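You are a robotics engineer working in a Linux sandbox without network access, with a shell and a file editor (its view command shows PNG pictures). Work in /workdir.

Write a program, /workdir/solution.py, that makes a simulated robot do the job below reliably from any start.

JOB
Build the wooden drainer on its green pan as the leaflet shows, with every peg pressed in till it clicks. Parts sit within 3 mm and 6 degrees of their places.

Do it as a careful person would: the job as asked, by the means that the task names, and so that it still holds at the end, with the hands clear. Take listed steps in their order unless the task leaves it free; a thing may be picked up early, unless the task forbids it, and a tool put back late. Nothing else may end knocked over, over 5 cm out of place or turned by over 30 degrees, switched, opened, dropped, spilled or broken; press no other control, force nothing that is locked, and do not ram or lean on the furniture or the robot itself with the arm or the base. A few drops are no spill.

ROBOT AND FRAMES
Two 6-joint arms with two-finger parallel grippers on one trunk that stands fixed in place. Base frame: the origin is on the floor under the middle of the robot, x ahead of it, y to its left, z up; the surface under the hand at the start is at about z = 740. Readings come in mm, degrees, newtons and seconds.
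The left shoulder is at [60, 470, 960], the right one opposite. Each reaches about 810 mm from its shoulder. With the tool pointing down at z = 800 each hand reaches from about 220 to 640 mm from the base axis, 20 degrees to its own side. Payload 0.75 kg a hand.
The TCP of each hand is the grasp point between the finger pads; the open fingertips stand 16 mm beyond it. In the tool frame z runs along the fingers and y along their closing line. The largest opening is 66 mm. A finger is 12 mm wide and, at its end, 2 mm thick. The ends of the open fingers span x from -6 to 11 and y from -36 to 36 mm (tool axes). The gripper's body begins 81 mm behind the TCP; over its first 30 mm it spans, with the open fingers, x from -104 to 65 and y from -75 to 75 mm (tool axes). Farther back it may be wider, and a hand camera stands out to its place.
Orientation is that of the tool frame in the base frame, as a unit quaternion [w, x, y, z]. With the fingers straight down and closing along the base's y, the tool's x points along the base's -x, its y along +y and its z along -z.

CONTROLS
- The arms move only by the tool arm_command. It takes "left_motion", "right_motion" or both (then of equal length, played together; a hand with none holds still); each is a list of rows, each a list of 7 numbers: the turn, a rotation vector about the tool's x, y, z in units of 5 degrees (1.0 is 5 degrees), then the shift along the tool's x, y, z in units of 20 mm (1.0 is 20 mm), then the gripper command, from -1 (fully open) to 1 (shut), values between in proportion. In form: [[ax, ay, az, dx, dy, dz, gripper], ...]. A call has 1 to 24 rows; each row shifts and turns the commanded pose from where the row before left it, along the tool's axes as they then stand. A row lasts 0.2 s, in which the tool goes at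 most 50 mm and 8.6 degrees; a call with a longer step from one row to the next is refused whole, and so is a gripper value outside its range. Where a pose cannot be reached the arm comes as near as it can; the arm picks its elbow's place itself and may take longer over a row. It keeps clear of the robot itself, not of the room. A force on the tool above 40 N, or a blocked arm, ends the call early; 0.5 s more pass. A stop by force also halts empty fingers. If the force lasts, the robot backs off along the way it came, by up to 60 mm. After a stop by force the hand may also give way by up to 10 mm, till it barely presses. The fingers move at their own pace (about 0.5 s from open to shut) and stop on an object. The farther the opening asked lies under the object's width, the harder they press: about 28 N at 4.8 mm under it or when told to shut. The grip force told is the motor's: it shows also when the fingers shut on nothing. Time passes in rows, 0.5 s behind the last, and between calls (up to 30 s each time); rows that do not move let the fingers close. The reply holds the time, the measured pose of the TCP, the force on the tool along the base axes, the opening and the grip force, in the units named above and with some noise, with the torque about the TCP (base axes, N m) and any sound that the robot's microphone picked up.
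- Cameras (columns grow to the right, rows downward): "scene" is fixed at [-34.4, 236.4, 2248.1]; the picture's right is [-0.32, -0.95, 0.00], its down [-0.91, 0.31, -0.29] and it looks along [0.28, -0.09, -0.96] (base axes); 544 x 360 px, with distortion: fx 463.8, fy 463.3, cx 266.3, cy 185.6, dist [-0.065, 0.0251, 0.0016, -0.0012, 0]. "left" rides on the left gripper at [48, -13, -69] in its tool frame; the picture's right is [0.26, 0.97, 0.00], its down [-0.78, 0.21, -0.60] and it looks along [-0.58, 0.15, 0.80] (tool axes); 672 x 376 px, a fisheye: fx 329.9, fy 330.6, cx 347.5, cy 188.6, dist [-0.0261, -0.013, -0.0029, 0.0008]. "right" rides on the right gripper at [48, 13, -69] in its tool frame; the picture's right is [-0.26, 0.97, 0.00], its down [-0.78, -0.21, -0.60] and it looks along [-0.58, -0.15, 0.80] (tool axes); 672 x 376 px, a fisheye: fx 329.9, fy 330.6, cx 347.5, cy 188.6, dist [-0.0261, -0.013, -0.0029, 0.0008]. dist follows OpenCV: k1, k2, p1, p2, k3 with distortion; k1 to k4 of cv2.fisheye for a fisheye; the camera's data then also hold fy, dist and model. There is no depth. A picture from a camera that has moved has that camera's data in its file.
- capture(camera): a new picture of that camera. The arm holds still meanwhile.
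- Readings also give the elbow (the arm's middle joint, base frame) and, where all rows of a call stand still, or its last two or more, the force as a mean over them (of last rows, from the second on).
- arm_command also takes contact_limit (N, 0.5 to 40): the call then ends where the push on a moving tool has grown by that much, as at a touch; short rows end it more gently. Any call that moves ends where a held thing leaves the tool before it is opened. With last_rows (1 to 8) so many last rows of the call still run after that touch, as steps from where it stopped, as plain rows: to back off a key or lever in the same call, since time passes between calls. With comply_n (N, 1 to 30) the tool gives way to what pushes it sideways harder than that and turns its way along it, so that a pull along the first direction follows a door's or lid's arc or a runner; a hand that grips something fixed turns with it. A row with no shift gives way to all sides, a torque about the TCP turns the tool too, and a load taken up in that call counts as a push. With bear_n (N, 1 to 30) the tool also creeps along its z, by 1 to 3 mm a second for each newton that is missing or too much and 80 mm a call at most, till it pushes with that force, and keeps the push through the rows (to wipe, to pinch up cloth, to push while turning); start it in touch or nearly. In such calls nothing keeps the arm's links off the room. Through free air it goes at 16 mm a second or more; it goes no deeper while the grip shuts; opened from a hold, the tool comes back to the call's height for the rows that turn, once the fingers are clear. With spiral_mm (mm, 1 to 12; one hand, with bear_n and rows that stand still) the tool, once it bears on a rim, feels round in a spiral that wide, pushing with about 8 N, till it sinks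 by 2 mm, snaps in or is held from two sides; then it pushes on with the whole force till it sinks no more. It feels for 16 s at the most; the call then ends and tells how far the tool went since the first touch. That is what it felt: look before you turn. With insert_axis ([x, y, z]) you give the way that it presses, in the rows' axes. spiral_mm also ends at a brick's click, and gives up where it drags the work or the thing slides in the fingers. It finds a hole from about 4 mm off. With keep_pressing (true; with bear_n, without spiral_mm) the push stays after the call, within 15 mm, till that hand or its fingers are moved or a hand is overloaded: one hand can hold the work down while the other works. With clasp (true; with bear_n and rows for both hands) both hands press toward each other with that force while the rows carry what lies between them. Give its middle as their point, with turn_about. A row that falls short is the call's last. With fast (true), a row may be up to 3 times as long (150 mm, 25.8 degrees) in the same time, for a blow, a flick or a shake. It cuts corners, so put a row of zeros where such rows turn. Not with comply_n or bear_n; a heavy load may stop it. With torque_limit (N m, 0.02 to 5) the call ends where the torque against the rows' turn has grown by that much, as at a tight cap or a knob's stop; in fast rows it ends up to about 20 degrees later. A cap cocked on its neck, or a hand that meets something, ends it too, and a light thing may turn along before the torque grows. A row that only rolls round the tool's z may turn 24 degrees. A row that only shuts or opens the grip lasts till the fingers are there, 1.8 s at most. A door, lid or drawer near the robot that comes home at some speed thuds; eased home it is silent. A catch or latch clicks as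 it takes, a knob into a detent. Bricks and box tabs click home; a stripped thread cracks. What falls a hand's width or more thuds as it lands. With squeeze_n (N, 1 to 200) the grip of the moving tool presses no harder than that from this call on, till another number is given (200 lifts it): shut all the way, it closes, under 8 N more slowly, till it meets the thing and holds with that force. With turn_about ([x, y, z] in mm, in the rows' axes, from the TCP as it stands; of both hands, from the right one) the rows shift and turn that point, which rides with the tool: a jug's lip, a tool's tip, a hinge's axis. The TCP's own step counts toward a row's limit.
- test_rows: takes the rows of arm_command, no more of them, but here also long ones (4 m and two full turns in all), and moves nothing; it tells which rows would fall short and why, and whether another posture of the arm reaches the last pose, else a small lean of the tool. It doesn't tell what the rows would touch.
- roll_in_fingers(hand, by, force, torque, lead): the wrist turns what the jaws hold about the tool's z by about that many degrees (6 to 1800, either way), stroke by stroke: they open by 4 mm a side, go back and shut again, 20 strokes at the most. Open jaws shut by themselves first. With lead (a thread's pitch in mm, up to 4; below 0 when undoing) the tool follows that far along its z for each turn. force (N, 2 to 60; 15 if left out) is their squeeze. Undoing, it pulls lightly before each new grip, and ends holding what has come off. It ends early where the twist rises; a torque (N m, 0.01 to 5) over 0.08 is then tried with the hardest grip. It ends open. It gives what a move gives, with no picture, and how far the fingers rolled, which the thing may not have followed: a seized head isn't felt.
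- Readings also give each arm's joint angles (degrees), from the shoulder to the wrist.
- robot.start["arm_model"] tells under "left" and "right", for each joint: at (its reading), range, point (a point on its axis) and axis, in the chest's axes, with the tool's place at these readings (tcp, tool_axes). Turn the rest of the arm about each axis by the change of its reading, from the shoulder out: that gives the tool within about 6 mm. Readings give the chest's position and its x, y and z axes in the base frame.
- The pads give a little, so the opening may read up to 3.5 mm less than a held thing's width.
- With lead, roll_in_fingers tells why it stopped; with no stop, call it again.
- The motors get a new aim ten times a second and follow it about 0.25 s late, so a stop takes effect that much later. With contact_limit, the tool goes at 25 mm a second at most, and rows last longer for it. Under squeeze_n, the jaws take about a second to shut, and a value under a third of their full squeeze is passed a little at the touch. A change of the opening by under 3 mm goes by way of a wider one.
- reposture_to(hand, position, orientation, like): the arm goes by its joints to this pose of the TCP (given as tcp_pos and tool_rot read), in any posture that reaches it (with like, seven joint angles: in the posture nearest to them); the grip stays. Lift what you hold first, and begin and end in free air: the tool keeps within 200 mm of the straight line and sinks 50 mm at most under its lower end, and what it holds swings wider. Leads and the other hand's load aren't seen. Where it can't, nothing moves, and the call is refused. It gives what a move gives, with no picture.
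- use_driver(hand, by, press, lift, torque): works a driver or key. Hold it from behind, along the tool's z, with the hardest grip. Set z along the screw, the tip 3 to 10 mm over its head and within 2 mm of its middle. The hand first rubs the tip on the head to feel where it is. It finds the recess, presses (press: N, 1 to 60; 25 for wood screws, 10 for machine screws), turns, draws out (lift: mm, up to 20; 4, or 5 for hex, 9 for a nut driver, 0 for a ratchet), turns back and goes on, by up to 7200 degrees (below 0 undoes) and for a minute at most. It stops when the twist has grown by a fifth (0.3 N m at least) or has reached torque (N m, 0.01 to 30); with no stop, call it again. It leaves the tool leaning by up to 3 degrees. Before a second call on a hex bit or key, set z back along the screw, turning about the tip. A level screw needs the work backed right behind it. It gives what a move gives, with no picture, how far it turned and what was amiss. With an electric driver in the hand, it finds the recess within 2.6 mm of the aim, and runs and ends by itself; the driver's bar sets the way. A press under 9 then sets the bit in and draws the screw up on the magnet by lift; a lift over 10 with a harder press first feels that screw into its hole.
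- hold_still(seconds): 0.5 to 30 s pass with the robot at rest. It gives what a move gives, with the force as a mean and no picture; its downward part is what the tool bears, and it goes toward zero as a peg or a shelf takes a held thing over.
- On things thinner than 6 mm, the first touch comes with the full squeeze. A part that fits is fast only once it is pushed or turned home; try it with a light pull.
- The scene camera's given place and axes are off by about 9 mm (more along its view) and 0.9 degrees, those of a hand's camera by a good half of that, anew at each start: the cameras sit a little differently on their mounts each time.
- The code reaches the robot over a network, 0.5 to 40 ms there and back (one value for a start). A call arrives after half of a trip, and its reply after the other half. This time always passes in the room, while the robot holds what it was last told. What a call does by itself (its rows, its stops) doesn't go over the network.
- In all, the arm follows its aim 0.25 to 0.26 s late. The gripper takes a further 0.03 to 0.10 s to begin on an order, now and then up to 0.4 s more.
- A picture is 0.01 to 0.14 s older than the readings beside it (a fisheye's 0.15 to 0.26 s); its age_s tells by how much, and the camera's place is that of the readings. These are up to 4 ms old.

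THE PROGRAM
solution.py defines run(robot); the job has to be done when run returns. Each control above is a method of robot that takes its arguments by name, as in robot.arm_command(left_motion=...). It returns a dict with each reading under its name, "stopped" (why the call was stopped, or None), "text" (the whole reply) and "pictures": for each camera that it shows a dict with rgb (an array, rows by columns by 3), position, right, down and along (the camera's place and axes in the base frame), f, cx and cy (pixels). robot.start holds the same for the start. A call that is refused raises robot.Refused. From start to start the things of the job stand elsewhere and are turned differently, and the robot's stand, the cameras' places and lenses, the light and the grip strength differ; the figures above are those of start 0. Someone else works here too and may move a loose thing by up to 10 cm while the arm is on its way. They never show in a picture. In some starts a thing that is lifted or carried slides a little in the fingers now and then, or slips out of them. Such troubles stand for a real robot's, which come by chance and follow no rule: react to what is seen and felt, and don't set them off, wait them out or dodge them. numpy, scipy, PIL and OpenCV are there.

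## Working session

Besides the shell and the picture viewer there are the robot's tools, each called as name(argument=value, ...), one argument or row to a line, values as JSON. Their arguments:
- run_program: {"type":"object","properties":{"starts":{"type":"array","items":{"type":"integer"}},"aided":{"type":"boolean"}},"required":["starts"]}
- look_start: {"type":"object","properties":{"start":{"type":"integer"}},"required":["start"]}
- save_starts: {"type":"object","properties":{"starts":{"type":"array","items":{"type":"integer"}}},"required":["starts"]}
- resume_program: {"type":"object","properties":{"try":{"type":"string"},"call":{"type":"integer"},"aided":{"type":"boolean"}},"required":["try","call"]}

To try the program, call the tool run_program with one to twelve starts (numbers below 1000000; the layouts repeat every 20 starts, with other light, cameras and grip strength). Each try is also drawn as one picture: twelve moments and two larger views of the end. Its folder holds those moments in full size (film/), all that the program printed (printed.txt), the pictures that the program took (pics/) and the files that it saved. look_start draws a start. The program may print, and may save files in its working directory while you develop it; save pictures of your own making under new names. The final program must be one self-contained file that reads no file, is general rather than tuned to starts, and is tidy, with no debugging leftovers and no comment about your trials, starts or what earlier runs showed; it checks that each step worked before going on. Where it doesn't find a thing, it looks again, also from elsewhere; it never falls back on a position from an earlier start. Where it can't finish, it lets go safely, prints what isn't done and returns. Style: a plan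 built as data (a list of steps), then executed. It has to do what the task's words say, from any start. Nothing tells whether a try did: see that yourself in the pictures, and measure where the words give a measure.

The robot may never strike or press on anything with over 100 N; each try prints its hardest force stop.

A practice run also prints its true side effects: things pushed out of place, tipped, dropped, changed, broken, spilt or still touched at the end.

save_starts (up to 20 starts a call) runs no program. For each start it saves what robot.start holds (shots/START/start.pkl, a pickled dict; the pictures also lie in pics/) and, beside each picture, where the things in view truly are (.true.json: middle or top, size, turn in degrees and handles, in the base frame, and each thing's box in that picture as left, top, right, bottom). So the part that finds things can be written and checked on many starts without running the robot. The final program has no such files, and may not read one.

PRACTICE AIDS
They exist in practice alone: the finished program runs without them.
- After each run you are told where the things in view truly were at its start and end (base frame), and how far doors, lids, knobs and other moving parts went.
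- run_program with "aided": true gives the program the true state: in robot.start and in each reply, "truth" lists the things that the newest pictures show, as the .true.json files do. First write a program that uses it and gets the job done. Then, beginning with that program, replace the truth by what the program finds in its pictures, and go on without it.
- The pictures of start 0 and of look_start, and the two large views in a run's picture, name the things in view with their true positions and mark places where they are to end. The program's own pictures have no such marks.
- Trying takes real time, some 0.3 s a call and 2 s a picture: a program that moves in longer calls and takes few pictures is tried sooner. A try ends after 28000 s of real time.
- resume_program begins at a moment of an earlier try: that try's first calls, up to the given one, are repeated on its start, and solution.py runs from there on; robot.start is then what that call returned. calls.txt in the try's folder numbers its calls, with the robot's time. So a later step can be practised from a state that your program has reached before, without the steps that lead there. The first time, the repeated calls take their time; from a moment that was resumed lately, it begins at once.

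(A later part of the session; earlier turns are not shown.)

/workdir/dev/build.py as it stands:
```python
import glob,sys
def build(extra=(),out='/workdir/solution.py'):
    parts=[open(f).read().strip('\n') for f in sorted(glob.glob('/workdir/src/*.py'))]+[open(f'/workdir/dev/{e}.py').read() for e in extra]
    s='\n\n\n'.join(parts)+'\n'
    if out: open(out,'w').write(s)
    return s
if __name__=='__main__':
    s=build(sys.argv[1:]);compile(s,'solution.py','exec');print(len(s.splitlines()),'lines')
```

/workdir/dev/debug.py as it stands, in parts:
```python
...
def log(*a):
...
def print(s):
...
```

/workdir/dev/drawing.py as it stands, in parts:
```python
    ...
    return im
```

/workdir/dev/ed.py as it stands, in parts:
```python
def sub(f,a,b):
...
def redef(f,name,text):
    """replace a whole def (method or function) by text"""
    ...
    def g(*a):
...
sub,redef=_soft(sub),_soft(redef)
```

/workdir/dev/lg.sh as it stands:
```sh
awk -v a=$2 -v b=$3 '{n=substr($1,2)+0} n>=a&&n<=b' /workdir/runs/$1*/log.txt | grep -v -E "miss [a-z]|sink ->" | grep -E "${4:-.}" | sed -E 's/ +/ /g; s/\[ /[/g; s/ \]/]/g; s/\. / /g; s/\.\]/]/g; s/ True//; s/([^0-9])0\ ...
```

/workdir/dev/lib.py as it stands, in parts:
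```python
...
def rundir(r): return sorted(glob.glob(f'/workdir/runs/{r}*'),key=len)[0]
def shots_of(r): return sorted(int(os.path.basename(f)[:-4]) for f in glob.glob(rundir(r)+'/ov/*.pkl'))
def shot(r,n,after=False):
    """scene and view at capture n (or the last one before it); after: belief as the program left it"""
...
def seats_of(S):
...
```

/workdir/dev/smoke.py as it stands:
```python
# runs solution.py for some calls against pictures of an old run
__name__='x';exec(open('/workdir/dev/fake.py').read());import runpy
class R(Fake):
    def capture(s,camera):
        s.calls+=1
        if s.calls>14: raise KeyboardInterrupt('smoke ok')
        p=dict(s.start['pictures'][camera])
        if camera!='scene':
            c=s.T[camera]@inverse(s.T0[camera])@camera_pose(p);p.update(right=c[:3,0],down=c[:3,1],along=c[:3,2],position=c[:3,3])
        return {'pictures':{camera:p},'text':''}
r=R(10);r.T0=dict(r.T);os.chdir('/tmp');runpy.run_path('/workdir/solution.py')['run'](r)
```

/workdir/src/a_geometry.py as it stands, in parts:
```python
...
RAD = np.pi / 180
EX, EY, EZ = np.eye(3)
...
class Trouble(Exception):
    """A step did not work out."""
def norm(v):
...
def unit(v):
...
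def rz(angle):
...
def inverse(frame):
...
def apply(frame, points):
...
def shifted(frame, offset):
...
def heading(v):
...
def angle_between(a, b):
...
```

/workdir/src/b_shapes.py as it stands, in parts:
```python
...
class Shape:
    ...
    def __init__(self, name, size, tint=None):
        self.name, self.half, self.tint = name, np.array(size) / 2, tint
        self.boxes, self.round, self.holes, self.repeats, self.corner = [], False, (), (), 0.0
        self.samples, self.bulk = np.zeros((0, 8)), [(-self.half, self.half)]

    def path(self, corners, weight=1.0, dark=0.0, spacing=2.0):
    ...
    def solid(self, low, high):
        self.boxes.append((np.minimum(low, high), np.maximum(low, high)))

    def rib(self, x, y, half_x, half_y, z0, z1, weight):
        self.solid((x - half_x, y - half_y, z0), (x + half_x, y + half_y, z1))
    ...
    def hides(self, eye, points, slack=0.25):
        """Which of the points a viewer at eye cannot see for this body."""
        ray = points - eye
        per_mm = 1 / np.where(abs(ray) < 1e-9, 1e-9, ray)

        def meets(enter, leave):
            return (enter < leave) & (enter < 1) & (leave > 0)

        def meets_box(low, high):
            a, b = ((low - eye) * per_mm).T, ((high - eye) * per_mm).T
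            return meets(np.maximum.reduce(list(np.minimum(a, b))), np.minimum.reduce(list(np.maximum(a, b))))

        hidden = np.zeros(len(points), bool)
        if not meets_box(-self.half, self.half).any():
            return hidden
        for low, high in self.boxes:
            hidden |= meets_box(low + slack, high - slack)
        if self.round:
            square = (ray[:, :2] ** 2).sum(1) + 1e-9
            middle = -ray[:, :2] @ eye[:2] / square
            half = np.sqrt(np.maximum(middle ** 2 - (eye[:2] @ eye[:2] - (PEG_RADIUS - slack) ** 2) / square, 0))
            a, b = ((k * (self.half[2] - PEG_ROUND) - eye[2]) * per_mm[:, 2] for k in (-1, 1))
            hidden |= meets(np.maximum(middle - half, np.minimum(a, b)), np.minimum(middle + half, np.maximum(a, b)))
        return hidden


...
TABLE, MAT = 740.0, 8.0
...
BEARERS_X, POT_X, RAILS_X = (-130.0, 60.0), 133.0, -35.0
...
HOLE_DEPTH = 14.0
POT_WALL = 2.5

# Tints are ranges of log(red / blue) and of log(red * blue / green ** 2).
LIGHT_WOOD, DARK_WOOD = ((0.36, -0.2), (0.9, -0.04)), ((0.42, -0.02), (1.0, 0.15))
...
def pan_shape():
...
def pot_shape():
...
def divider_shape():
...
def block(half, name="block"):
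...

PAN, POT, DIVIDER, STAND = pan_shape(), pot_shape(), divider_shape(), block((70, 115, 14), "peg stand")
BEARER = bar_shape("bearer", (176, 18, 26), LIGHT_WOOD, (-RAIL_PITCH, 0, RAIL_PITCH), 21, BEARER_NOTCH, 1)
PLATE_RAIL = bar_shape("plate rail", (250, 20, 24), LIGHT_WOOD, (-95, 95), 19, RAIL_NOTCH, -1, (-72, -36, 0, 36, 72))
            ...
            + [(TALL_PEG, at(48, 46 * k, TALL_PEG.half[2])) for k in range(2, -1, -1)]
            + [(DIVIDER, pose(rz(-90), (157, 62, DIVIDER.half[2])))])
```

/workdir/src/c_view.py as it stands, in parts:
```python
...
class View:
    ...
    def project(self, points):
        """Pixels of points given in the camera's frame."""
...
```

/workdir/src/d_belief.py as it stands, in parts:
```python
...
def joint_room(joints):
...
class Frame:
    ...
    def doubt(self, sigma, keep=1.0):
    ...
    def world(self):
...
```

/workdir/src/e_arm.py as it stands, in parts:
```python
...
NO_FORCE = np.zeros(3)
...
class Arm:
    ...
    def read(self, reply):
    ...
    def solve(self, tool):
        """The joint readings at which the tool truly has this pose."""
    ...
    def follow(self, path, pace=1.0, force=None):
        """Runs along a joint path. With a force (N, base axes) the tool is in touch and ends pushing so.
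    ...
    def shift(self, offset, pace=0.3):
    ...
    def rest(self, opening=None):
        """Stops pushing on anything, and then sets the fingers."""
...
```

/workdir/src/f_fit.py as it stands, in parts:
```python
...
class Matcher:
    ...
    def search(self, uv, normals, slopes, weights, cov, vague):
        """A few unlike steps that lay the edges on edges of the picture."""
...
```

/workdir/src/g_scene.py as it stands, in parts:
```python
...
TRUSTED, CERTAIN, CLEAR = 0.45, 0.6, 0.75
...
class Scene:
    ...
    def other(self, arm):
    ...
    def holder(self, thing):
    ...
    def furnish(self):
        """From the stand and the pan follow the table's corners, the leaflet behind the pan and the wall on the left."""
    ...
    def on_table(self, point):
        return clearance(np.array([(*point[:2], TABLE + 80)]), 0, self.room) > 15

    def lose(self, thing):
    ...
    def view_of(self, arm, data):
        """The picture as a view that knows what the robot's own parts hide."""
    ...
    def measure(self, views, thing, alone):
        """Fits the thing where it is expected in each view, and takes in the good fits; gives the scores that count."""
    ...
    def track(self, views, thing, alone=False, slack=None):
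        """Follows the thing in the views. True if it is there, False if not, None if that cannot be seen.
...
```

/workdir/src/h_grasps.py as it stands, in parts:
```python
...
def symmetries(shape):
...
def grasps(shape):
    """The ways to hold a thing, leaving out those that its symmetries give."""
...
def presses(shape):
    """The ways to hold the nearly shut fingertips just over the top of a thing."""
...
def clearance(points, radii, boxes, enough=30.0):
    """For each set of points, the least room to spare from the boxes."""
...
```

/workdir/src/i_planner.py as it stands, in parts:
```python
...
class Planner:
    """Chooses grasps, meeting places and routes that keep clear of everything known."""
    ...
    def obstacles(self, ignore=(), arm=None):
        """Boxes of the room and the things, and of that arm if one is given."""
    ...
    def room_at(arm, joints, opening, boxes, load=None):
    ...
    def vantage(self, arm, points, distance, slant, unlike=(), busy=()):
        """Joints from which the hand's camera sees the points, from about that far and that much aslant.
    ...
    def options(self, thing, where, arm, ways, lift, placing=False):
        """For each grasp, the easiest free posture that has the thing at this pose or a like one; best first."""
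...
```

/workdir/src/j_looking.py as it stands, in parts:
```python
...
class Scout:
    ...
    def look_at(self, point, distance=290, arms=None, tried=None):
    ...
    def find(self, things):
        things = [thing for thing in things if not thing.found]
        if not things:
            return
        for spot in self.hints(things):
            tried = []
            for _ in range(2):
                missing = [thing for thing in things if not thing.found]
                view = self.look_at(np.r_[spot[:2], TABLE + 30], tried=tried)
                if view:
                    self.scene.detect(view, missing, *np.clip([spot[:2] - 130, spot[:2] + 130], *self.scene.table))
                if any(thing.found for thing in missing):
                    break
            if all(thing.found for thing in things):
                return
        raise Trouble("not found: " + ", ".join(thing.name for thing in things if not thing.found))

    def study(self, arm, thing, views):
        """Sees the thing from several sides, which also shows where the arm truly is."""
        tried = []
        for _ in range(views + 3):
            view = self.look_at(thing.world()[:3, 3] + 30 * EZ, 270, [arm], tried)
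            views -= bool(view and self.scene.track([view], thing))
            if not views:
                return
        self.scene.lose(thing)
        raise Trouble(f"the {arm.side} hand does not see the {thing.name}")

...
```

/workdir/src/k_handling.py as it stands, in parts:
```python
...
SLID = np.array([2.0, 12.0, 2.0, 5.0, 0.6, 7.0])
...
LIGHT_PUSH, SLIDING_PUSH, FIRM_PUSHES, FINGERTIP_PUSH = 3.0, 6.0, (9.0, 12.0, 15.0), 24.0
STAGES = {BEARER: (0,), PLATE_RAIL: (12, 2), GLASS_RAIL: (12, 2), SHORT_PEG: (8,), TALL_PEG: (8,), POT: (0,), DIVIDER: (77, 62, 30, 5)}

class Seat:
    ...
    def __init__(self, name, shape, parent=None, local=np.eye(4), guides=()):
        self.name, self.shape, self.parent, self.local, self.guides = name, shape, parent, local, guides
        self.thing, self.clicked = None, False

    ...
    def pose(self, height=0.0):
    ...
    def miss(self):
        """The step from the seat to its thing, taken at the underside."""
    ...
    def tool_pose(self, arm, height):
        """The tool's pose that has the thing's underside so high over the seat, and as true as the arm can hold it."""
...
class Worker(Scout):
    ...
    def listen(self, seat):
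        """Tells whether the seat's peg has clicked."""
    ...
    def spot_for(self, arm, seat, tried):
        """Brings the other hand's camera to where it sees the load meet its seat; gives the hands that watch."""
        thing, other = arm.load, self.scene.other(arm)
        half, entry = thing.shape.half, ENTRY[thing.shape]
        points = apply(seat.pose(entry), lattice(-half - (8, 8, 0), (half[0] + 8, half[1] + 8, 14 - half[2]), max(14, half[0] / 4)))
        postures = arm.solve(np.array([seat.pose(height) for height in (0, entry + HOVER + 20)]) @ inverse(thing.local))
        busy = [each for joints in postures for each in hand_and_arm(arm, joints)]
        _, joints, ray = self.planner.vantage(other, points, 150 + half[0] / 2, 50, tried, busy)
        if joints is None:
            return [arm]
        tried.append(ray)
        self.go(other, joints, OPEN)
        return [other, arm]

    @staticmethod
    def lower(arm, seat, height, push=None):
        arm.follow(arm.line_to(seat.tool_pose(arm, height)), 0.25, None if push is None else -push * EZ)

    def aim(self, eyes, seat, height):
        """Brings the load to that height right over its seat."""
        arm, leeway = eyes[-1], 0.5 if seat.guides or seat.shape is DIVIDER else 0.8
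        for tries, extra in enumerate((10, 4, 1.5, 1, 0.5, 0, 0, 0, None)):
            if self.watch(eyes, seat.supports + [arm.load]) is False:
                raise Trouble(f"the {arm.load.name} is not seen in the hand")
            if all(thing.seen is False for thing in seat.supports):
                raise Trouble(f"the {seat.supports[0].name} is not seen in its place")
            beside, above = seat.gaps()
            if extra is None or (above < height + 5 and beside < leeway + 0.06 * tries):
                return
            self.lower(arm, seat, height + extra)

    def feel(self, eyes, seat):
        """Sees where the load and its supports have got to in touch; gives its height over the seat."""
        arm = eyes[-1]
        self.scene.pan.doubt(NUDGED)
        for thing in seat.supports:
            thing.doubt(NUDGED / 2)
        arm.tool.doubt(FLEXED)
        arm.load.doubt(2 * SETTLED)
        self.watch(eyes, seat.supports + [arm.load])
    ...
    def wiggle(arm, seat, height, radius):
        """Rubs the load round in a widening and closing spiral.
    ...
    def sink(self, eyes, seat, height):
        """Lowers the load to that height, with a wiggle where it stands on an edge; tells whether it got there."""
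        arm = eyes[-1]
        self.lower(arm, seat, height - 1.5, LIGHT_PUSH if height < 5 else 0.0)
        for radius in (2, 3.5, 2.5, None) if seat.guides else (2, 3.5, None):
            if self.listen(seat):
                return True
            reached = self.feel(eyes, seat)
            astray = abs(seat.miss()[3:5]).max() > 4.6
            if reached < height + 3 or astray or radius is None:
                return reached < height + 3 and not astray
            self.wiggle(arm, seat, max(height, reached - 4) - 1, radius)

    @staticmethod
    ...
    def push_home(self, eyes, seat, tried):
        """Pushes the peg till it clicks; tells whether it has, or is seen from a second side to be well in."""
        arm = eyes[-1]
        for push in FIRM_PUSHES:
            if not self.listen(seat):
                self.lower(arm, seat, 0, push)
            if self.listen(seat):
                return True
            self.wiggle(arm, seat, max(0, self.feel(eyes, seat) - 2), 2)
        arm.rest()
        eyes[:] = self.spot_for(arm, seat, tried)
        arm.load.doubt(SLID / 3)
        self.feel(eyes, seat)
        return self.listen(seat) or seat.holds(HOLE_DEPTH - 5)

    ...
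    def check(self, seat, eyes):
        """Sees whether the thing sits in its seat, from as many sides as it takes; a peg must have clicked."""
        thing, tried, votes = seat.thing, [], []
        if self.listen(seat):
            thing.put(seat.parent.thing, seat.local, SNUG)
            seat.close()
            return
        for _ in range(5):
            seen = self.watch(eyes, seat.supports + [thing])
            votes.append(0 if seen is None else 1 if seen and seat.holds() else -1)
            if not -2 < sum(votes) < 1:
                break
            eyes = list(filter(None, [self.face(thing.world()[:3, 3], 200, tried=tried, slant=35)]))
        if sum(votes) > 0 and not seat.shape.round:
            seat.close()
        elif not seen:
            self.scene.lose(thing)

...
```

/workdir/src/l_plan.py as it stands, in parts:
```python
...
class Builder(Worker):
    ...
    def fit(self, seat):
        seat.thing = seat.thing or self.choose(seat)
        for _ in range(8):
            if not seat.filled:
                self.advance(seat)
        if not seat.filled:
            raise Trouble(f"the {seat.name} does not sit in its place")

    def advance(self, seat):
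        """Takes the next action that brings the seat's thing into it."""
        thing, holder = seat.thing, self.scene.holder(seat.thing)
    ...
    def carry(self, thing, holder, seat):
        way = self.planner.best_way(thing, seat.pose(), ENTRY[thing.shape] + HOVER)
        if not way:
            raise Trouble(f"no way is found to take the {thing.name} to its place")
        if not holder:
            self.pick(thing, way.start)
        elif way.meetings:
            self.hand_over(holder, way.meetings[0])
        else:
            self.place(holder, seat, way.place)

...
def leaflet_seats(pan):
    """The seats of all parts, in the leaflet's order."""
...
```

```bash
cd /workdir && export OMP_NUM_THREADS=1 OPENBLAS_NUM_THREADS=1 && cat > /tmp/e.py <<'E'
exec(open('/workdir/dev/ed.py').read())
sub('k','self.thing, self.clicked = None, False','self.thing, self.clicked, self.presses = None, False, 0')
sub('k','''            self.wiggle(arm, seat, max(0, self.feel(eyes, seat) - 2), 2)
''','''            height = self.feel(eyes, seat)
            if height < -2:
                break
            self.wiggle(arm, seat, max(0, height - 2), 2)
''')
sub('k','''        self.listen(seat)
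        arm.rest()
        arm.shift(30 * EZ)
''','''        seat.presses += 1
        self.listen(seat)
        arm.rest()
        arm.shift(30 * EZ)
''')
sub('k','''        """Sees whether the thing sits in its seat, from as many sides as it takes; a peg must have clicked."""
''','''        """Sees whether the thing sits in its seat, from as many sides as it takes.

        A peg must have clicked, or else go no deeper in three hard presses.
        """
''')
sub('k','if sum(votes) > 0 and not seat.shape.round:','if sum(votes) > 0 and (not seat.shape.round or seat.presses > 2):')
sub('l','''            raise Trouble(f"the {seat.name} does not sit in its place")
''','''            raise Trouble(f"the {seat.name} does not sit in its place")
        if seat.shape.round and not seat.clicked:
            print(f"The {seat.name} is pressed all the way in, but no click was heard.")
''')
E
python /tmp/e.py
sh dev/lg.sh 024_start94 835 850 'say|TROUBLE|pick|saw|pot' | head -5; grep "say stopped" runs/024_start94/log.txt | cut -c1-80; grep "saw pot" runs/024_start94/log.txt | tail -2
cat > /tmp/a.py <<'E'
exec(open('/workdir/dev/lib.py').read())
S,v=shot('024_start94',845,True);S.furnish();z=seats_of(S);P=Planner(S)
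for a in S.arms: a.load=None
t=S.pot;W=t.world();print(W[:3,3],heading(W[:3,0]),angle_between(W[:3,2],EZ),W[:3,2],S.right.base.local[:3,3],S.right.links.offsets)
G=grasps(POT)
print('starts',len(P.options(t,W,S.right,G,35)),'places',[len(P.options(t,z['pot'].pose(),a,G,30,True)) for a in S.arms])
T=(W@symmetries(POT))[None]@inverse(np.array([g.hold for g in G]))[:,None]
J=S.right.solve(shifted(T[:,:,None],np.outer((0,17,35),EZ)));R=joint_room(J).min(-1);B=P.obstacles([t])
for i,k in zip(*np.unravel_index(np.argsort(-R,None)[:7],R.shape)):
    print(i,k,G[i].width,R[i,k].round(1),J[i,k,0].round(),round(angle_between(T[i,k,:3,2],-EZ)),P.room_at(S.right,J[i,k],min(66,G[i].width+6),B).round(1))
E
python /tmp/a.py
```

```text
[842] say heard: snap
[845] STEP pot
[845] find pot t=1154
[845] TROUBLE no way is found to take the pot to its place
[848] find pot t=1160
[207]   say stopped in row 9 (left hand): the force on the tool passed its limit
[28]    saw pot sc0.58 sh0.83 [708. -72. 803.] 84 8
[32]    saw pot sc0.65 sh0.88 [725. -89. 784.] 90 1
[722.43 -88.61 783.13] 90.16393173201718 1.1697099148516514 [-0.02 -0.    1.  ] [  54.97 -470.5   959.27] [ 0.21 -0.05  0.16 -1.45  0.06 -4.42]
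starts 0 places [1, 93]
0 0 56.0 -22.9 [ 30.  74.  11.   1.  94. -56.] 1 [15.7 28.3 30. ]
0 1 56.0 -22.9 [ 29.  74.  11.   1.  93. 124.] 1 [27.6 30.  30. ]
1 0 56.0 -22.9 [ 28.  74.  11.   8.  90. -57.] 8 [ 4.8 18.3 30. ]
1 1 56.0 -22.9 [ 31.  74.  11.  -6.  97. 125.] 8 [27.2 29.6 30. ]
2 0 56.0 -22.9 [ 32.  74.  11.  -6.  98. -54.] 8 [27.4 30.  30. ]
2 1 56.0 -22.9 [ 27.  74.  11.   8.  90. 122.] 8 [27.3 30.  30. ]
3 0 56.0 -22.9 [ 26.  75.  11.  16.  86. -60.] 16 [-2.  10.2 24.4]
```

```bash
cd /workdir && export OMP_NUM_THREADS=1 OPENBLAS_NUM_THREADS=1 && python dev/ov.py 024_start94 32; sh dev/lg.sh 024_start94 24 33 'saw|find|STEP'; for d in runs/02[134]_*; do grep "saw pot" $d/log.txt | tail -1 | awk '{printf "%s ", $4}'; done; echo; for k in "bearer" "plate rail" "glass rail"; do for d in runs/02[34]_*; do grep "saw $k" $d/log.txt | tail -1 | grep -o "sc[0-9.]*" | tr -d 'sc' | tr '\n' ' '; done; echo; done
```

```text
[24] STEP find the pot
[24] find pot t=55
[26] saw pot sc.80 sh1.00 [722 -27 792] 86 2
[26] saw pot sc.52 sh1.00 [573 499 786] 178 1
[26] saw pot sc.47 sh1.00 [519 400 786] 0 4
[26] saw pot sc.46 sh.93 [401 424 787] 1 1
[28] saw pot sc.58 sh.83 [708 -72 803] 84 8
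[32] saw pot sc.65 sh.88 [725 -89 784] 90 1
[32] STEP find the bearers ands
[32] find glass rail,plate rail,plate rail,bearer,bearer t=80
sc0.76 sc0.80 sc0.90 sc0.83 sc0.90 sc0.83 sc0.82 sc0.69 sc0.72 sc0.79 sc0.74 sc0.88 sc0.82 sc0.88 sc0.70 sc0.75 sc0.83 sc0.79 sc0.53 sc0.84 sc0.84 sc0.81 sc0.78 sc0.69 sc0.53 sc0.90 sc0.52 sc0.74 sc0.65 sc0.65 
0.74 0.78 0.74 0.84 0.75 0.78 0.70 0.79 0.75 0.73 0.79 0.78 0.78 0.76 0.76 0.77 0.78 0.79 0.78 0.78 
0.83 0.82 0.83 0.73 0.84 0.85 0.85 0.82 0.79 0.81 0.86 0.82 0.85 0.79 0.62 0.84 0.86 0.84 0.80 0.83 
0.81 0.82 0.69 0.83 0.84 0.81 0.75 0.84 0.81 0.82 0.78 0.86 0.84 0.77 0.75 0.72 0.79 0.83 0.61 0.83 
```

View /workdir/view/a.png

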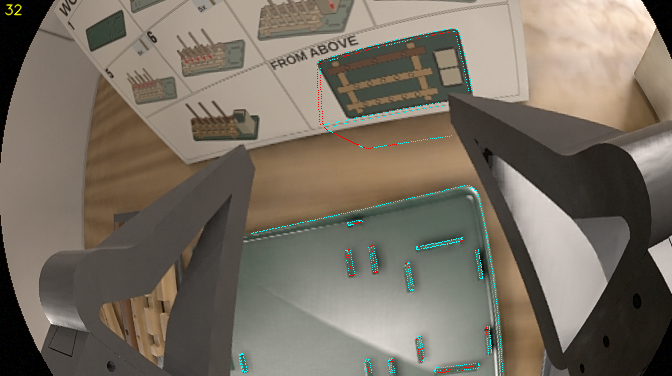

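```bash
cd /workdir && export OMP_NUM_THREADS=1 OPENBLAS_NUM_THREADS=1 && cat > /tmp/e.py <<'E'
exec(open('/workdir/dev/ed.py').read())
sub('g','''        return clearance(np.array([(*point[:2], TABLE + 80)]), 0, self.room) > 15
''','''        return clearance(np.array([(*point[:2], TABLE + 15)]), 0, self.room) > 5
''')
sub('j','''                if any(thing.found for thing in missing):
                    break
''','''                if sum(self.confirm(thing, tried[-1:]) for thing in missing if thing.found):
                    break
''')
sub('j','''    def study(self''','''    def confirm(self, thing, tried):
        """Tells whether a thing just found shows from a second side as well; if not, it is lost again."""
        for _ in range(3):
            view = self.look_at(thing.world()[:3, 3], 270, tried=tried)
            if view and self.scene.measure([view], thing, False)[0].max(initial=0) > CERTAIN - 0.05:
                return True
        self.scene.lose(thing)
        return False

    def study(self''')
sub('l','''        if not way:
            raise Trouble(f"no way''','''        if not way:
            if thing.parent is None and self.planner.setbacks % 3 == 1:
                self.scene.lose(thing)
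            raise Trouble(f"no way''')
E
python /tmp/e.py
sh dev/lg.sh 024_start90 790 1128 'TROUBLE|pick|place|hand_over|sink|wiggle|miss' | awk '/sink|wiggle/{printf "\n%s %s %s", $1,$2,$(NF-1); on=1; next} /miss/{if(on)printf " %s", substr($0,index($0,"->")+3); on=0; next} {printf "\n%s",$0}' | head -48
```

```text
[790] pick divider t=1059
[800] place right divider t=1076
[819] sink 77.0 [-.2 -1.01 -.02 1.9 -.82 76.59]
[822] sink 62.0 [.04 -1.49 -.03 2.76 -2.57 75.19]
[825] wiggle 2.0 [-.61 -.91 .26 1.94 -1.32 76.66]
[828] wiggle 3.5 [-.74 -.82 .44 1.98 -1.27 77.36]
[842] sink 77.0 [.02 -.43 -.14 .72 -.46 77.28]
[845] sink 62.0 [-.1 -1.54 -.24 4.2 -2.62 77.28]
[848] wiggle 2.0 [-.63 .06 -.03 .4 -1 77.62]
[851] wiggle 3.5 [-.35 -.17 -.15 -.19 -1.03 77.6]
[869] sink 77.0 [-.26 -.55 .12 .94 -1.12 78.66]
[872] sink 62.0 [-.55 -2.66 0 5.3 -4.63 78.58]
[877] TROUBLE the divider does not go in
[880] place right divider t=1163
[895] sink 77.0 [-.06 -.34 .16 -.13 -.15 80.06]
[898] wiggle 2.0 [-.14 -.3 -.03 .42 -1.31 80.07]
[901] wiggle 3.5 [-.1 -.22 .04 -.62 -1.14 79.88]
[904] sink 62.0 [-.17 -.3 -.4 2.64 -3.56 78.69]
[907] wiggle 2.0 [-.86 1.91 .31 -.93 -1.07 79.54]
[910] wiggle 3.5 [-.35 .16 -.16 -.51 -1.38 79.65]
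[933] sink 77.0 [-.32 -.35 .03 2.11 -2.08 80.9]
[936] wiggle 2.0 [-.86 .16 .02 2.2 -1.85 81.04]
[939] wiggle 3.5 [-.48 .97 -.47 -2.81 -1.34 79.89]
[966] sink 77.0 [-.22 .66 -.36 -.46 -1.98 79.33]
[969] sink 62.0 [.18 .64 -.46 1.38 -3.36 78.55]
[972] wiggle 2.0 [-1.1 .17 -.28 .89 -1.23 78.77]
[975] wiggle 3.5 [-1 .23 -.2 -.46 -1.68 78.65]
[980] TROUBLE the divider does not go in
[983] place right divider t=1272
[994] sink 77.0 [-.06 -.14 .17 1.34 -.34 79.73]
[997] sink 62.0 [-.58 2.26 .08 7.81 .43 74.79]
[1029] sink 77.0 [-.23 -.02 -.45 .07 -1.64 79.55]
[1032] sink 62.0 [-.03 -.94 -.67 4.24 -2.84 79.16]
[1035] wiggle 2.0 [-.73 .01 -.15 .43 -2.11 79.32]
[1038] wiggle 3.5 [-.47 -.24 -.31 .09 -2.41 79.38]
[1071] sink 77.0 [-.24 -.64 -.15 1.66 -1.96 78.88]
[1074] sink 62.0 [.12 -1.09 -.35 3.93 -3.2 79.1]
[1077] wiggle 2.0 [-1.15 .36 -.12 .83 -2.26 79.32]
[1080] wiggle 3.5 [-.5 -.68 -.33 1.39 -2.29 78.8]
[1085] TROUBLE the divider does not go in
[1088] place right divider t=1375
[1103] sink 77.0 [.16 .08 -0 -.35 .69 74.06]
[1106] sink 62.0 [.32 .1 .04 -.4 .72 59.79]
[1109] sink 30.0 [-.04 -.36 .14 .01 -.49 27.86]
[1112] sink 5.0 [.31 -.54 -.1 .57 .05 2.55]
[1120] STEP have the pan in its place
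```

```bash
cd /workdir && export OMP_NUM_THREADS=1 OPENBLAS_NUM_THREADS=1 && sed -n '/^def pot_shape/,/^def block/p' src/b_shapes.py | head -32; cat > /tmp/a.py <<'E'
exec(open('/workdir/dev/lib.py').read())
o=[]
for n in map(int,sys.argv[2:]):
    S,v=shot(sys.argv[1],n,True);p=v.project(apply(inverse(v.eye.world())@S.pot.world(),(0,0,42)))
    z=3 if norm((v.eye.world()-S.pot.world())[:3,3])>190 else 2
    o.append(f'{v.n}@{p[0]:.0f},{p[1]:.0f},{z}')
print(' '.join(o))
E
cp /tmp/a.py dev/potzoom.py; python dev/ov.py 024_start90 $(python dev/potzoom.py 024_start90 852 853 908 909 1104 1105)
```

```text
def pot_shape():
    shape = Shape("pot", (110, 56, 85), CREAM)
    x, y, z = shape.half
    shape.corner = 4.6
    shape.outline(x, y, z, shape.corner)
    shape.outline(x - POT_WALL, y - POT_WALL, z, 2, 0.7)
    shape.outline(x, y, 1.5 - z, shape.corner)
    shape.solid((2 - x, 2 - y, -z), (x - 2, y - 2, POT_WALL - z))
    for k in (-1, 1):
        shape.solid((k * (x - POT_WALL), 2 - y, -z), (k * (x - 0.5), y - 2, z - 0.5))
        shape.solid((2 - x, k * (y - POT_WALL), -z), (x - 2, k * (y - 0.5), z - 0.5))
    return shape


def divider_shape():
    shape = Shape("divider", (49, 4, 100), GREEN)
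    (x, y, z), radius = shape.half, 11.8
    arc = [(x - radius + radius * np.cos(a), z - radius + radius * np.sin(a)) for a in np.linspace(0, np.pi / 2, 5)]
    half = [(x, 14 - z)] + arc
    for face in (-y, y):
        shape.path([(u, face, v) for u, v in half] + [(-u, face, v) for u, v in half[::-1]])
    shape.solid((-x, -y, -z), (x, y, z - 7))
    shape.solid((-18, -y, -z), (18, y, z))
    return shape


def peg_shape(name, length, tint):
    shape = Shape(name, (2 * PEG_RADIUS, 2 * PEG_RADIUS, length), tint)
    shape.round = True
    return shape

Traceback (most recent call last):
  File "/workdir/dev/ov.py", line 11, in <module>
    sheet(I,'/workdir/view/a.png',min(1344//max(i.shape[1] for i in I),len(I)),1,L)
    ~~~~~^^^^^^^^^^^^^^^^^^^^^^^^^^^^^^^^^^^^^^^^^^^^^^^^^^^^^^^^^^^^^^^^^^^^^^^^^^
  File "/workdir/dev/sheet.py", line 3, in sheet
    ims=[cv2.resize(np.ascontiguousarray(i),None,fx=scale,fy=scale,interpolation=cv2.INTER_CUBIC if scale>1 else cv2.INTER_AREA) for i in ims]
         ~~~~~~~~~~^^^^^^^^^^^^^^^^^^^^^^^^^^^^^^^^^^^^^^^^^^^^^^^^^^^^^^^^^^^^^^^^^^^^^^^^^^^^^^^^^^^^^^^^^^^^^^^^^^^^^^^^^^^^^
cv2.error: OpenCV(4.12.0) /io/opencv/modules/imgproc/src/resize.cpp:4208: error: (-215:Assertion failed) !ssize.empty() in function 'resize'
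```

View /workdir/view/a.png

```text
The path /workdir/view/a.png does not exist. Please provide a valid path.
```

```bash
cd /workdir && export OMP_NUM_THREADS=1 OPENBLAS_NUM_THREADS=1 && python dev/potzoom.py 024_start90 826 827 853 854 909 910 1105 1106; python dev/ov.py 024_start90 853 854 909 910
```

```text
825@360,57,3 827@360,120,3 853@340,119,3 854@356,58,3 909@353,112,3 910@352,45,3 1105@363,120,3 1106@324,-25,2
```

View /workdir/view/a.png

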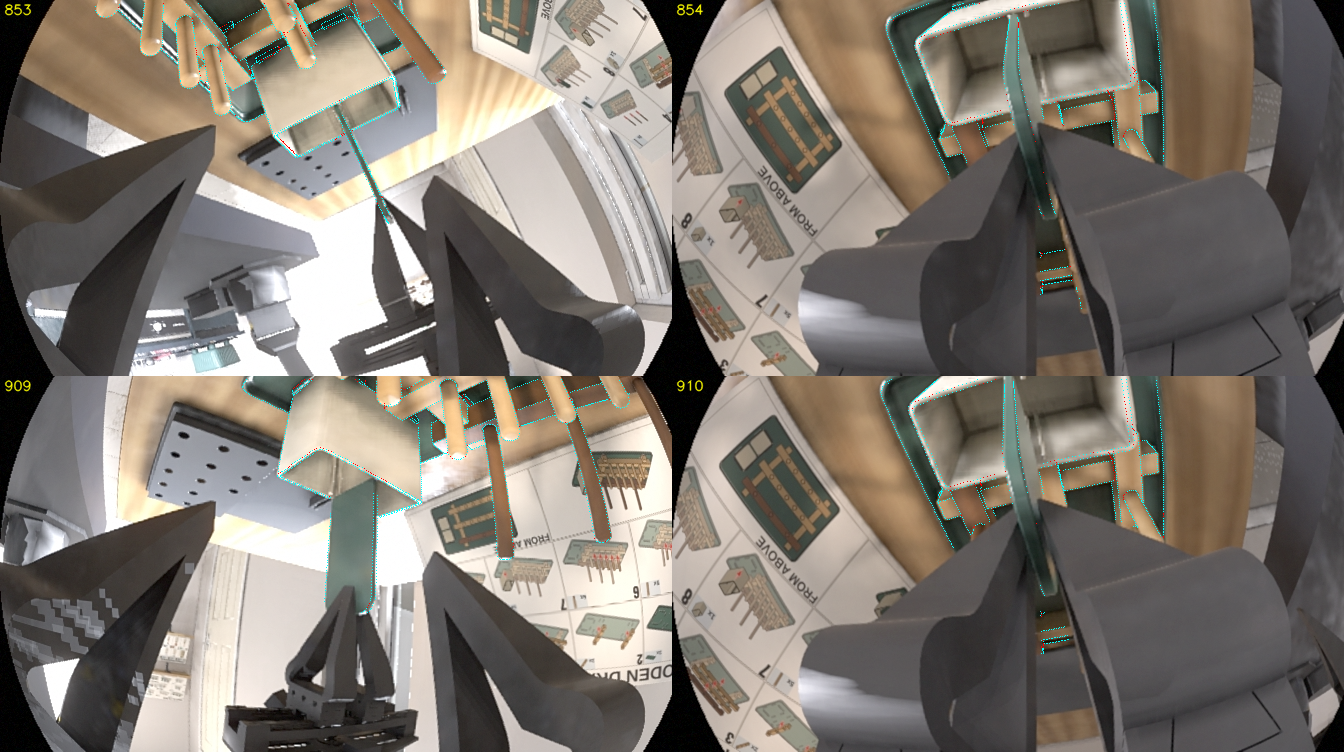

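```bash
cd /workdir && export OMP_NUM_THREADS=1 OPENBLAS_NUM_THREADS=1 && python dev/ov.py 024_start90 884@345,125,4 894@345,115,4 909@345,115,4 884r@345,125,4 894r@345,115,4 909r@345,115,4
```

```text
(no output)
```

View /workdir/view/a.png

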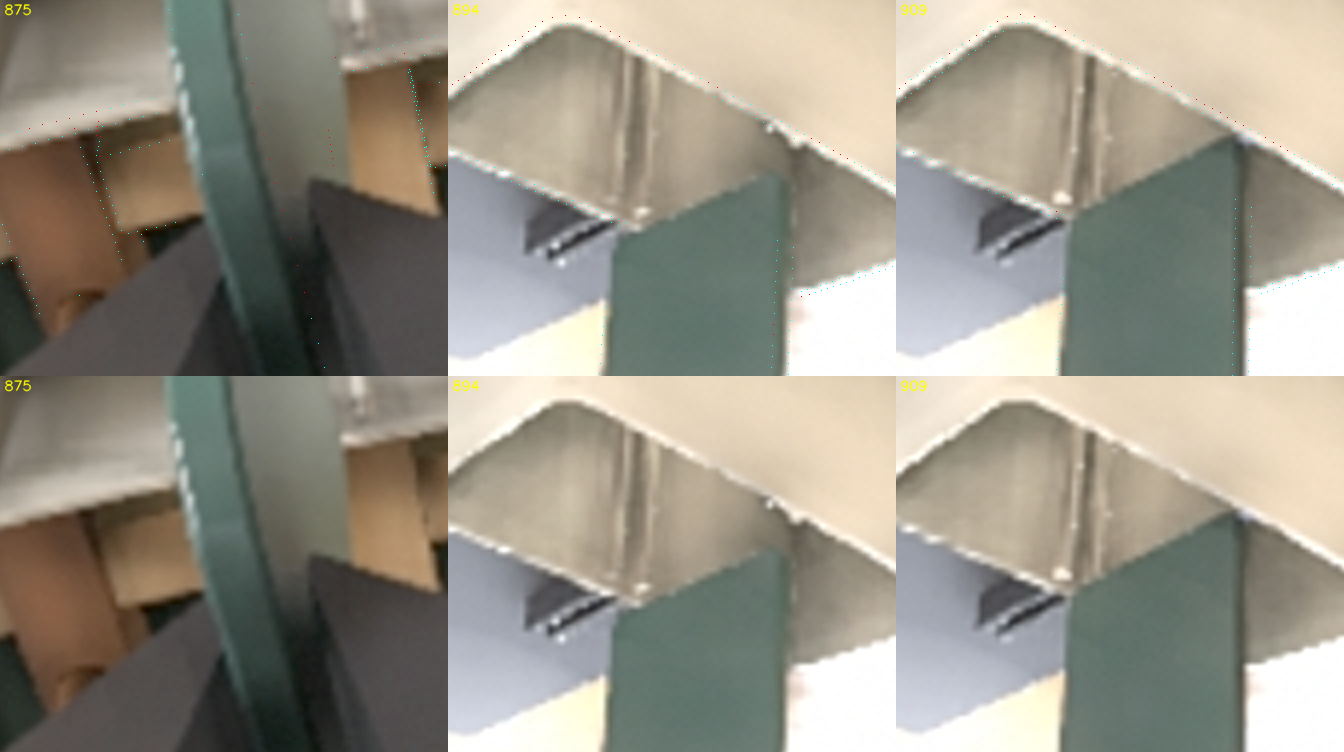

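```bash
cd /workdir && export OMP_NUM_THREADS=1 OPENBLAS_NUM_THREADS=1 && cat > /tmp/e.py <<'E'
exec(open('/workdir/dev/ed.py').read())
sub('b','''    half = [(x, 14 - z)] + arc
''','''    half = [(0, -z), (x, -z)] + arc
''')
sub('b','''        self.samples, self.bulk = np.zeros((0, 8)), [(-self.half, self.half)]
''','''        self.samples, self.bulk, self.span = np.zeros((0, 8)), [(-self.half, self.half)], self.half
''')
sub('b','''        self.boxes.append((np.minimum(low, high), np.maximum(low, high)))
''','''        self.boxes.append((np.minimum(low, high), np.maximum(low, high)))
        self.span = np.abs([self.span, low, high]).max(0)
''')
sub('b','if not meets_box(-self.half, self.half).any():','if not meets_box(-self.span, self.span).any():')
sub('b','''PAN, POT, DIVIDER, STAND = pan_shape(), pot_shape(), divider_shape(), block((70, 115, 14), "peg stand")
''','''def stand_shape():
    """The block that holds the pegs, and beside it the one that holds the divider."""
    shape = block((70, 115, 14), "peg stand")
    shape.solid(DIVIDER_SPOT - (7, 26, 0), DIVIDER_SPOT + (7, 26, 14))
    return shape


PAN, POT, DIVIDER, STAND = pan_shape(), pot_shape(), divider_shape(), stand_shape()
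''')
sub('b','pose(rz(-90), (157, 62, DIVIDER.half[2]))','pose(rz(-90), DIVIDER_SPOT + DIVIDER.half * EZ)')
sub('b','''POT_WALL = 2.5
''','''POT_WALL = 2.5
DIVIDER_SPOT = np.array([157.0, 62.0, 0.0])
''')
E
python /tmp/e.py
cat > dev/divcheck.py <<'E'
exec(open('/workdir/dev/lib.py').read())
import re
for r in sys.argv[1:]:
    L=open(rundir(r)+'/log.txt').read().split('\n');K=shots_of(r)
    ns=[(int(l[1:].split(']')[0]),l.split()[-2]) for l in L if re.search(r'\] sink .*divider (77|62)',l)][:8]
    for n,h in ns:
        a,b=[k for k in K if k>n][:2]
        S,v2=shot(r,b,True);_,v1=shot(r,a);arm=S.holder(S.things[-1]);v1=S.view_of(S.other(arm),v1.data)
        seat=leaflet_seats(S.pan)[-1];seat.parent.thing=S.pot;seat.thing=d=S.things[-1];m0=seat.miss()
        for _ in range(2): d.doubt(SLID/3);sc=S.measure([v1,v2],d,True)[0]
        print(r[-3:],n,h,m0[3:].round(1),'->',seat.miss().round(1),sc)
E
python dev/divcheck.py 024_start90 023_start80 024_start91 024_start92 | sed 's/  */ /g'
```

```text
t90 819 77.0 [ 1.9 -0.8 76.6] -> [-0.3 -2.1 0.6 2.4 -0.7 81.2] [0.69 0.81]
t90 822 62.0 [ 2.8 -2.6 75.2] -> [ 1.1 -1.6 0.2 2.2 -0.8 78.3] [0.72 0.76]
t90 842 77.0 [ 0.7 -0.5 77.3] -> [ 0.2 -0.3 -0.6 -0.1 -0.2 79.1] [0.81 0.8 ]
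t90 845 62.0 [ 4.2 -2.6 77.3] -> [ 1.2 0.8 -0.6 0.2 -0.6 77.4] [0.81 0.76]
t90 869 77.0 [ 0.9 -1.1 78.6] -> [-0.3 -0.6 0.2 1.1 -1.2 78.7] [0.79 0.79]
t90 872 62.0 [ 5.3 -4.6 78.6] -> [ 1.4 -0.5 0.2 1.7 -1.4 78.8] [0.81 0.8 ]
t90 895 77.0 [-0.1 -0.2 80.1] -> [ 0.1 -0.4 0.4 -0.3 0.1 79.5] [0.72 0.75]
t90 904 62.0 [ 2.6 -3.6 78.7] -> [ 1.4 2.3 -0.6 -1.4 -1.3 78.6] [0.72 0.78]
t80 1132 77.0 [ 1.9 -0.1 79.6] -> [ 0.3 -0.8 -0.3 1.9 0. 79.5] [0.77 0.73]
t80 1135 62.0 [ 9.6 0. 79.1] -> [-0.3 -2. -0.4 9.6 0.2 78.9] [0.74 0.77]
t80 1168 77.0 [ 1.7 -1.7 78.9] -> [-0. 0.6 -0.4 1.2 -1.5 78.8] [0.82 0.76]
t80 1171 62.0 [ 5.1 -2.5 78.8] -> [ 0.5 0.4 -0.5 2.8 -1.8 78.6] [0.83 0.79]
t80 1189 77.0 [ 1.1 -2.2 78.9] -> [-0.6 1.8 -0.4 -0.6 -2.5 79. ] [0.53 0.79]
t80 1192 62.0 [ 1.7 -3.3 78.3] -> [ 0.2 3.8 -0.6 -1.4 -2.8 78.7] [0.56 0.76]
t80 1260 77.0 [ 0. -0.8 80.4] -> [ 0.8 -0.2 -0.3 0.9 0.7 79.7] [0.71 0.81]
t80 1269 62.0 [-0.5 -0. 59. ] -> [ 0.1 -0.5 -0. 0.2 0.4 58.7] [0.72 0.75]
t91 1045 77.0 [-0.8 -1. 78.2] -> [ 1.2 -0.9 -0.1 1.1 0.6 78.1] [0.7 0.75]
t91 1048 62.0 [-1.9 -2.6 78.1] -> [ 1.7 0. -0.4 1. 0.1 77.9] [0.74 0.81]
t91 1086 77.0 [-1.9 -0.9 79.5] -> [ 1.8 1.1 0. -1.7 1.8 78.8] [0.71 0.78]
t91 1089 62.0 [-2. 1.4 78.7] -> [ 3. 2.4 0.2 -2. 1.6 78.6] [0.69 0.79]
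t91 1122 77.0 [-0.6 0.6 75.3] -> [ 0. 0.2 -0. -0.9 0.5 75.4] [0.8 0.83]
t91 1125 62.0 [-1.2 1. 60.3] -> [ 0. 0.2 -0.4 -1.3 0.9 60.1] [0.77 0.8 ]
t92 850 77.0 [ 0.6 -1. 77.3] -> [-0.4 2.5 0.4 -2.1 -0.7 78.3] [0.64 0.77]
t92 853 62.0 [-9.1 -0.8 75.4] -> [-0.5 10.1 1.3 -9.3 -0.8 75.2] [0.71 0.81]
t92 885 77.0 [ 2.4 0.2 78.8] -> [ 0.4 2.3 -0.3 -0.5 0.5 78.2] [0.74 0.82]
t92 888 62.0 [ 3.8 0.1 64.4] -> [-0. 5.1 -0.2 -0.9 0.4 63.2] [0.74 0.82]
```

```bash
cd /workdir && export OMP_NUM_THREADS=1 OPENBLAS_NUM_THREADS=1 && cat > /tmp/e.py <<'E'
exec(open('/workdir/dev/ed.py').read())
sub('k','DIVIDER: (77, 62, 30, 5)','DIVIDER: (73, 55, 30, 5)')
redef('k','wiggle','''    @staticmethod
    def wiggle(arm, seat, height, radius):
        """Rubs the load round in a widening and closing spiral; a rail swings about an end that has sunk in."""
        angles = np.linspace(0, 720, 49)
        ring = rz(angles)[:, :, 0] * radius * np.sin(angles * RAD / 4)[:, None]
        sunk_end = np.clip(seat.miss()[1] / 1.5, -1, 1) * bool(seat.guides)
        moves = pose(rz(-sunk_end * ring[:, 1] / np.ptp(BEARERS_X) / RAD), ring * (1, 1 - abs(sunk_end) / 2, 0))
        tools = seat.pose() @ moves @ inverse(seat.pose()) @ seat.tool_pose(arm, height)
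        arm.follow(arm.solve(tools), radius / 70, -LIGHT_PUSH / 2 * EZ)

    @staticmethod
    def sway(arm, seat, height, radius):
        """Lifts the divider off and lets it slowly down again while it swings across its slot."""
        along = np.linspace(0, 1, 65)
        across = radius * np.sin(16 * np.pi * along) * np.minimum(1, 4 - 4 * along)
        offsets = np.outer(across, seat.pose()[:3, 1]) + np.outer(8 - 8 * along, EZ)
        arm.follow(arm.solve(shifted(seat.tool_pose(arm, height), offsets)), radius / 80, NO_FORCE)
''')
sub('k','''            self.wiggle(arm, seat, max(height, reached - 4) - 1, radius)
''','''            search = self.sway if seat.shape is DIVIDER else self.wiggle
            search(arm, seat, max(height, reached - 4) - 1, radius)
''')
sub('k','''        _, joints, ray = self.planner.vantage(other, points, 150 + half[0] / 2, 50, tried, busy)
''','''        edge_on = [unit(side * seat.pose()[:3, 0] - EZ) for side in (-1.2, 1.2) if thing.shape is DIVIDER]
        _, joints, ray = self.planner.vantage(other, points, 150 + half[0] / 2, 50, tried + edge_on, busy)
''')
E
python /tmp/e.py
cat > /tmp/a.py <<'E'
exec(open('/workdir/dev/lib.py').read())
import re
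for r in ['024_start90','024_start91','024_start92','024_start93','023_start80','023_start85']:
    L=open(rundir(r)+'/log.txt').read().split('\n');K=shots_of(r)
    n=[int(l[1:].split(']')[0]) for l in L if '] pick divider' in l][0];o=[]
    for k in [k for k in K if k>n][:3]:
        S,v=shot(r,k);S.track([v],S.stand);old=[re.search(r'sc\S*',l).group() for l in L if l.startswith(f'[{k}]') and 'trk' in l and 'divider' in l]
        o.append(f'{old[0]}->{S.measure([v],S.things[-1],True)[0]}')
    print(r,*o)
E
python /tmp/a.py; python dev/build.py debug; python dev/lint.py; python dev/smoke.py 2>&1 | tail -3;  (timeout 550 python dev/fake.py 14 > /tmp/f4.txt 2>&1 &  timeout 550 python dev/fake.py 10 > /tmp/f17.txt 2>&1; wait); tail -qn 3 /tmp/f4.txt /tmp/f17.txt | cut -c1-200
```

```text
024_start90 sc78->[0.78] sc77->[0.77] sc74->[0.74]
024_start91 sc74->[0.75] sc70->[0.7] sc74->[0.74]
024_start92 sc71->[0.71] sc75->[0.75] sc77->[0.77]
024_start93 sc70->[0.7] sc72->[0.72] sc76->[0.75]
023_start80 sc70->[0.68] sc65->[0.65] sc56->[0.53]
023_start85 sc80->[0.8] sc82->[0.82] sc80->[0.8]
2377 lines
unused []
attrs? {'arm'}
KeyboardInterrupt: smoke ok

calls 17 sim 36s real 5s cpu 5s
14 cpu37 t957 c712 room3 slide-70 l0 lr8 l0 l16 l0 rlrl5 rlrl20 r30 rlrl0 r35 r25 r20 r15 r30 r25 r15 r10 r5 r24 r16 slide65 
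10 cpu35 t814 c637 room1 l0 l8 l0 l0 l0 rlrl0 r35 r20 rlrl0 r30 r25 r15 r10 r35 r25 r15 r10 r0 r0 r0 
```

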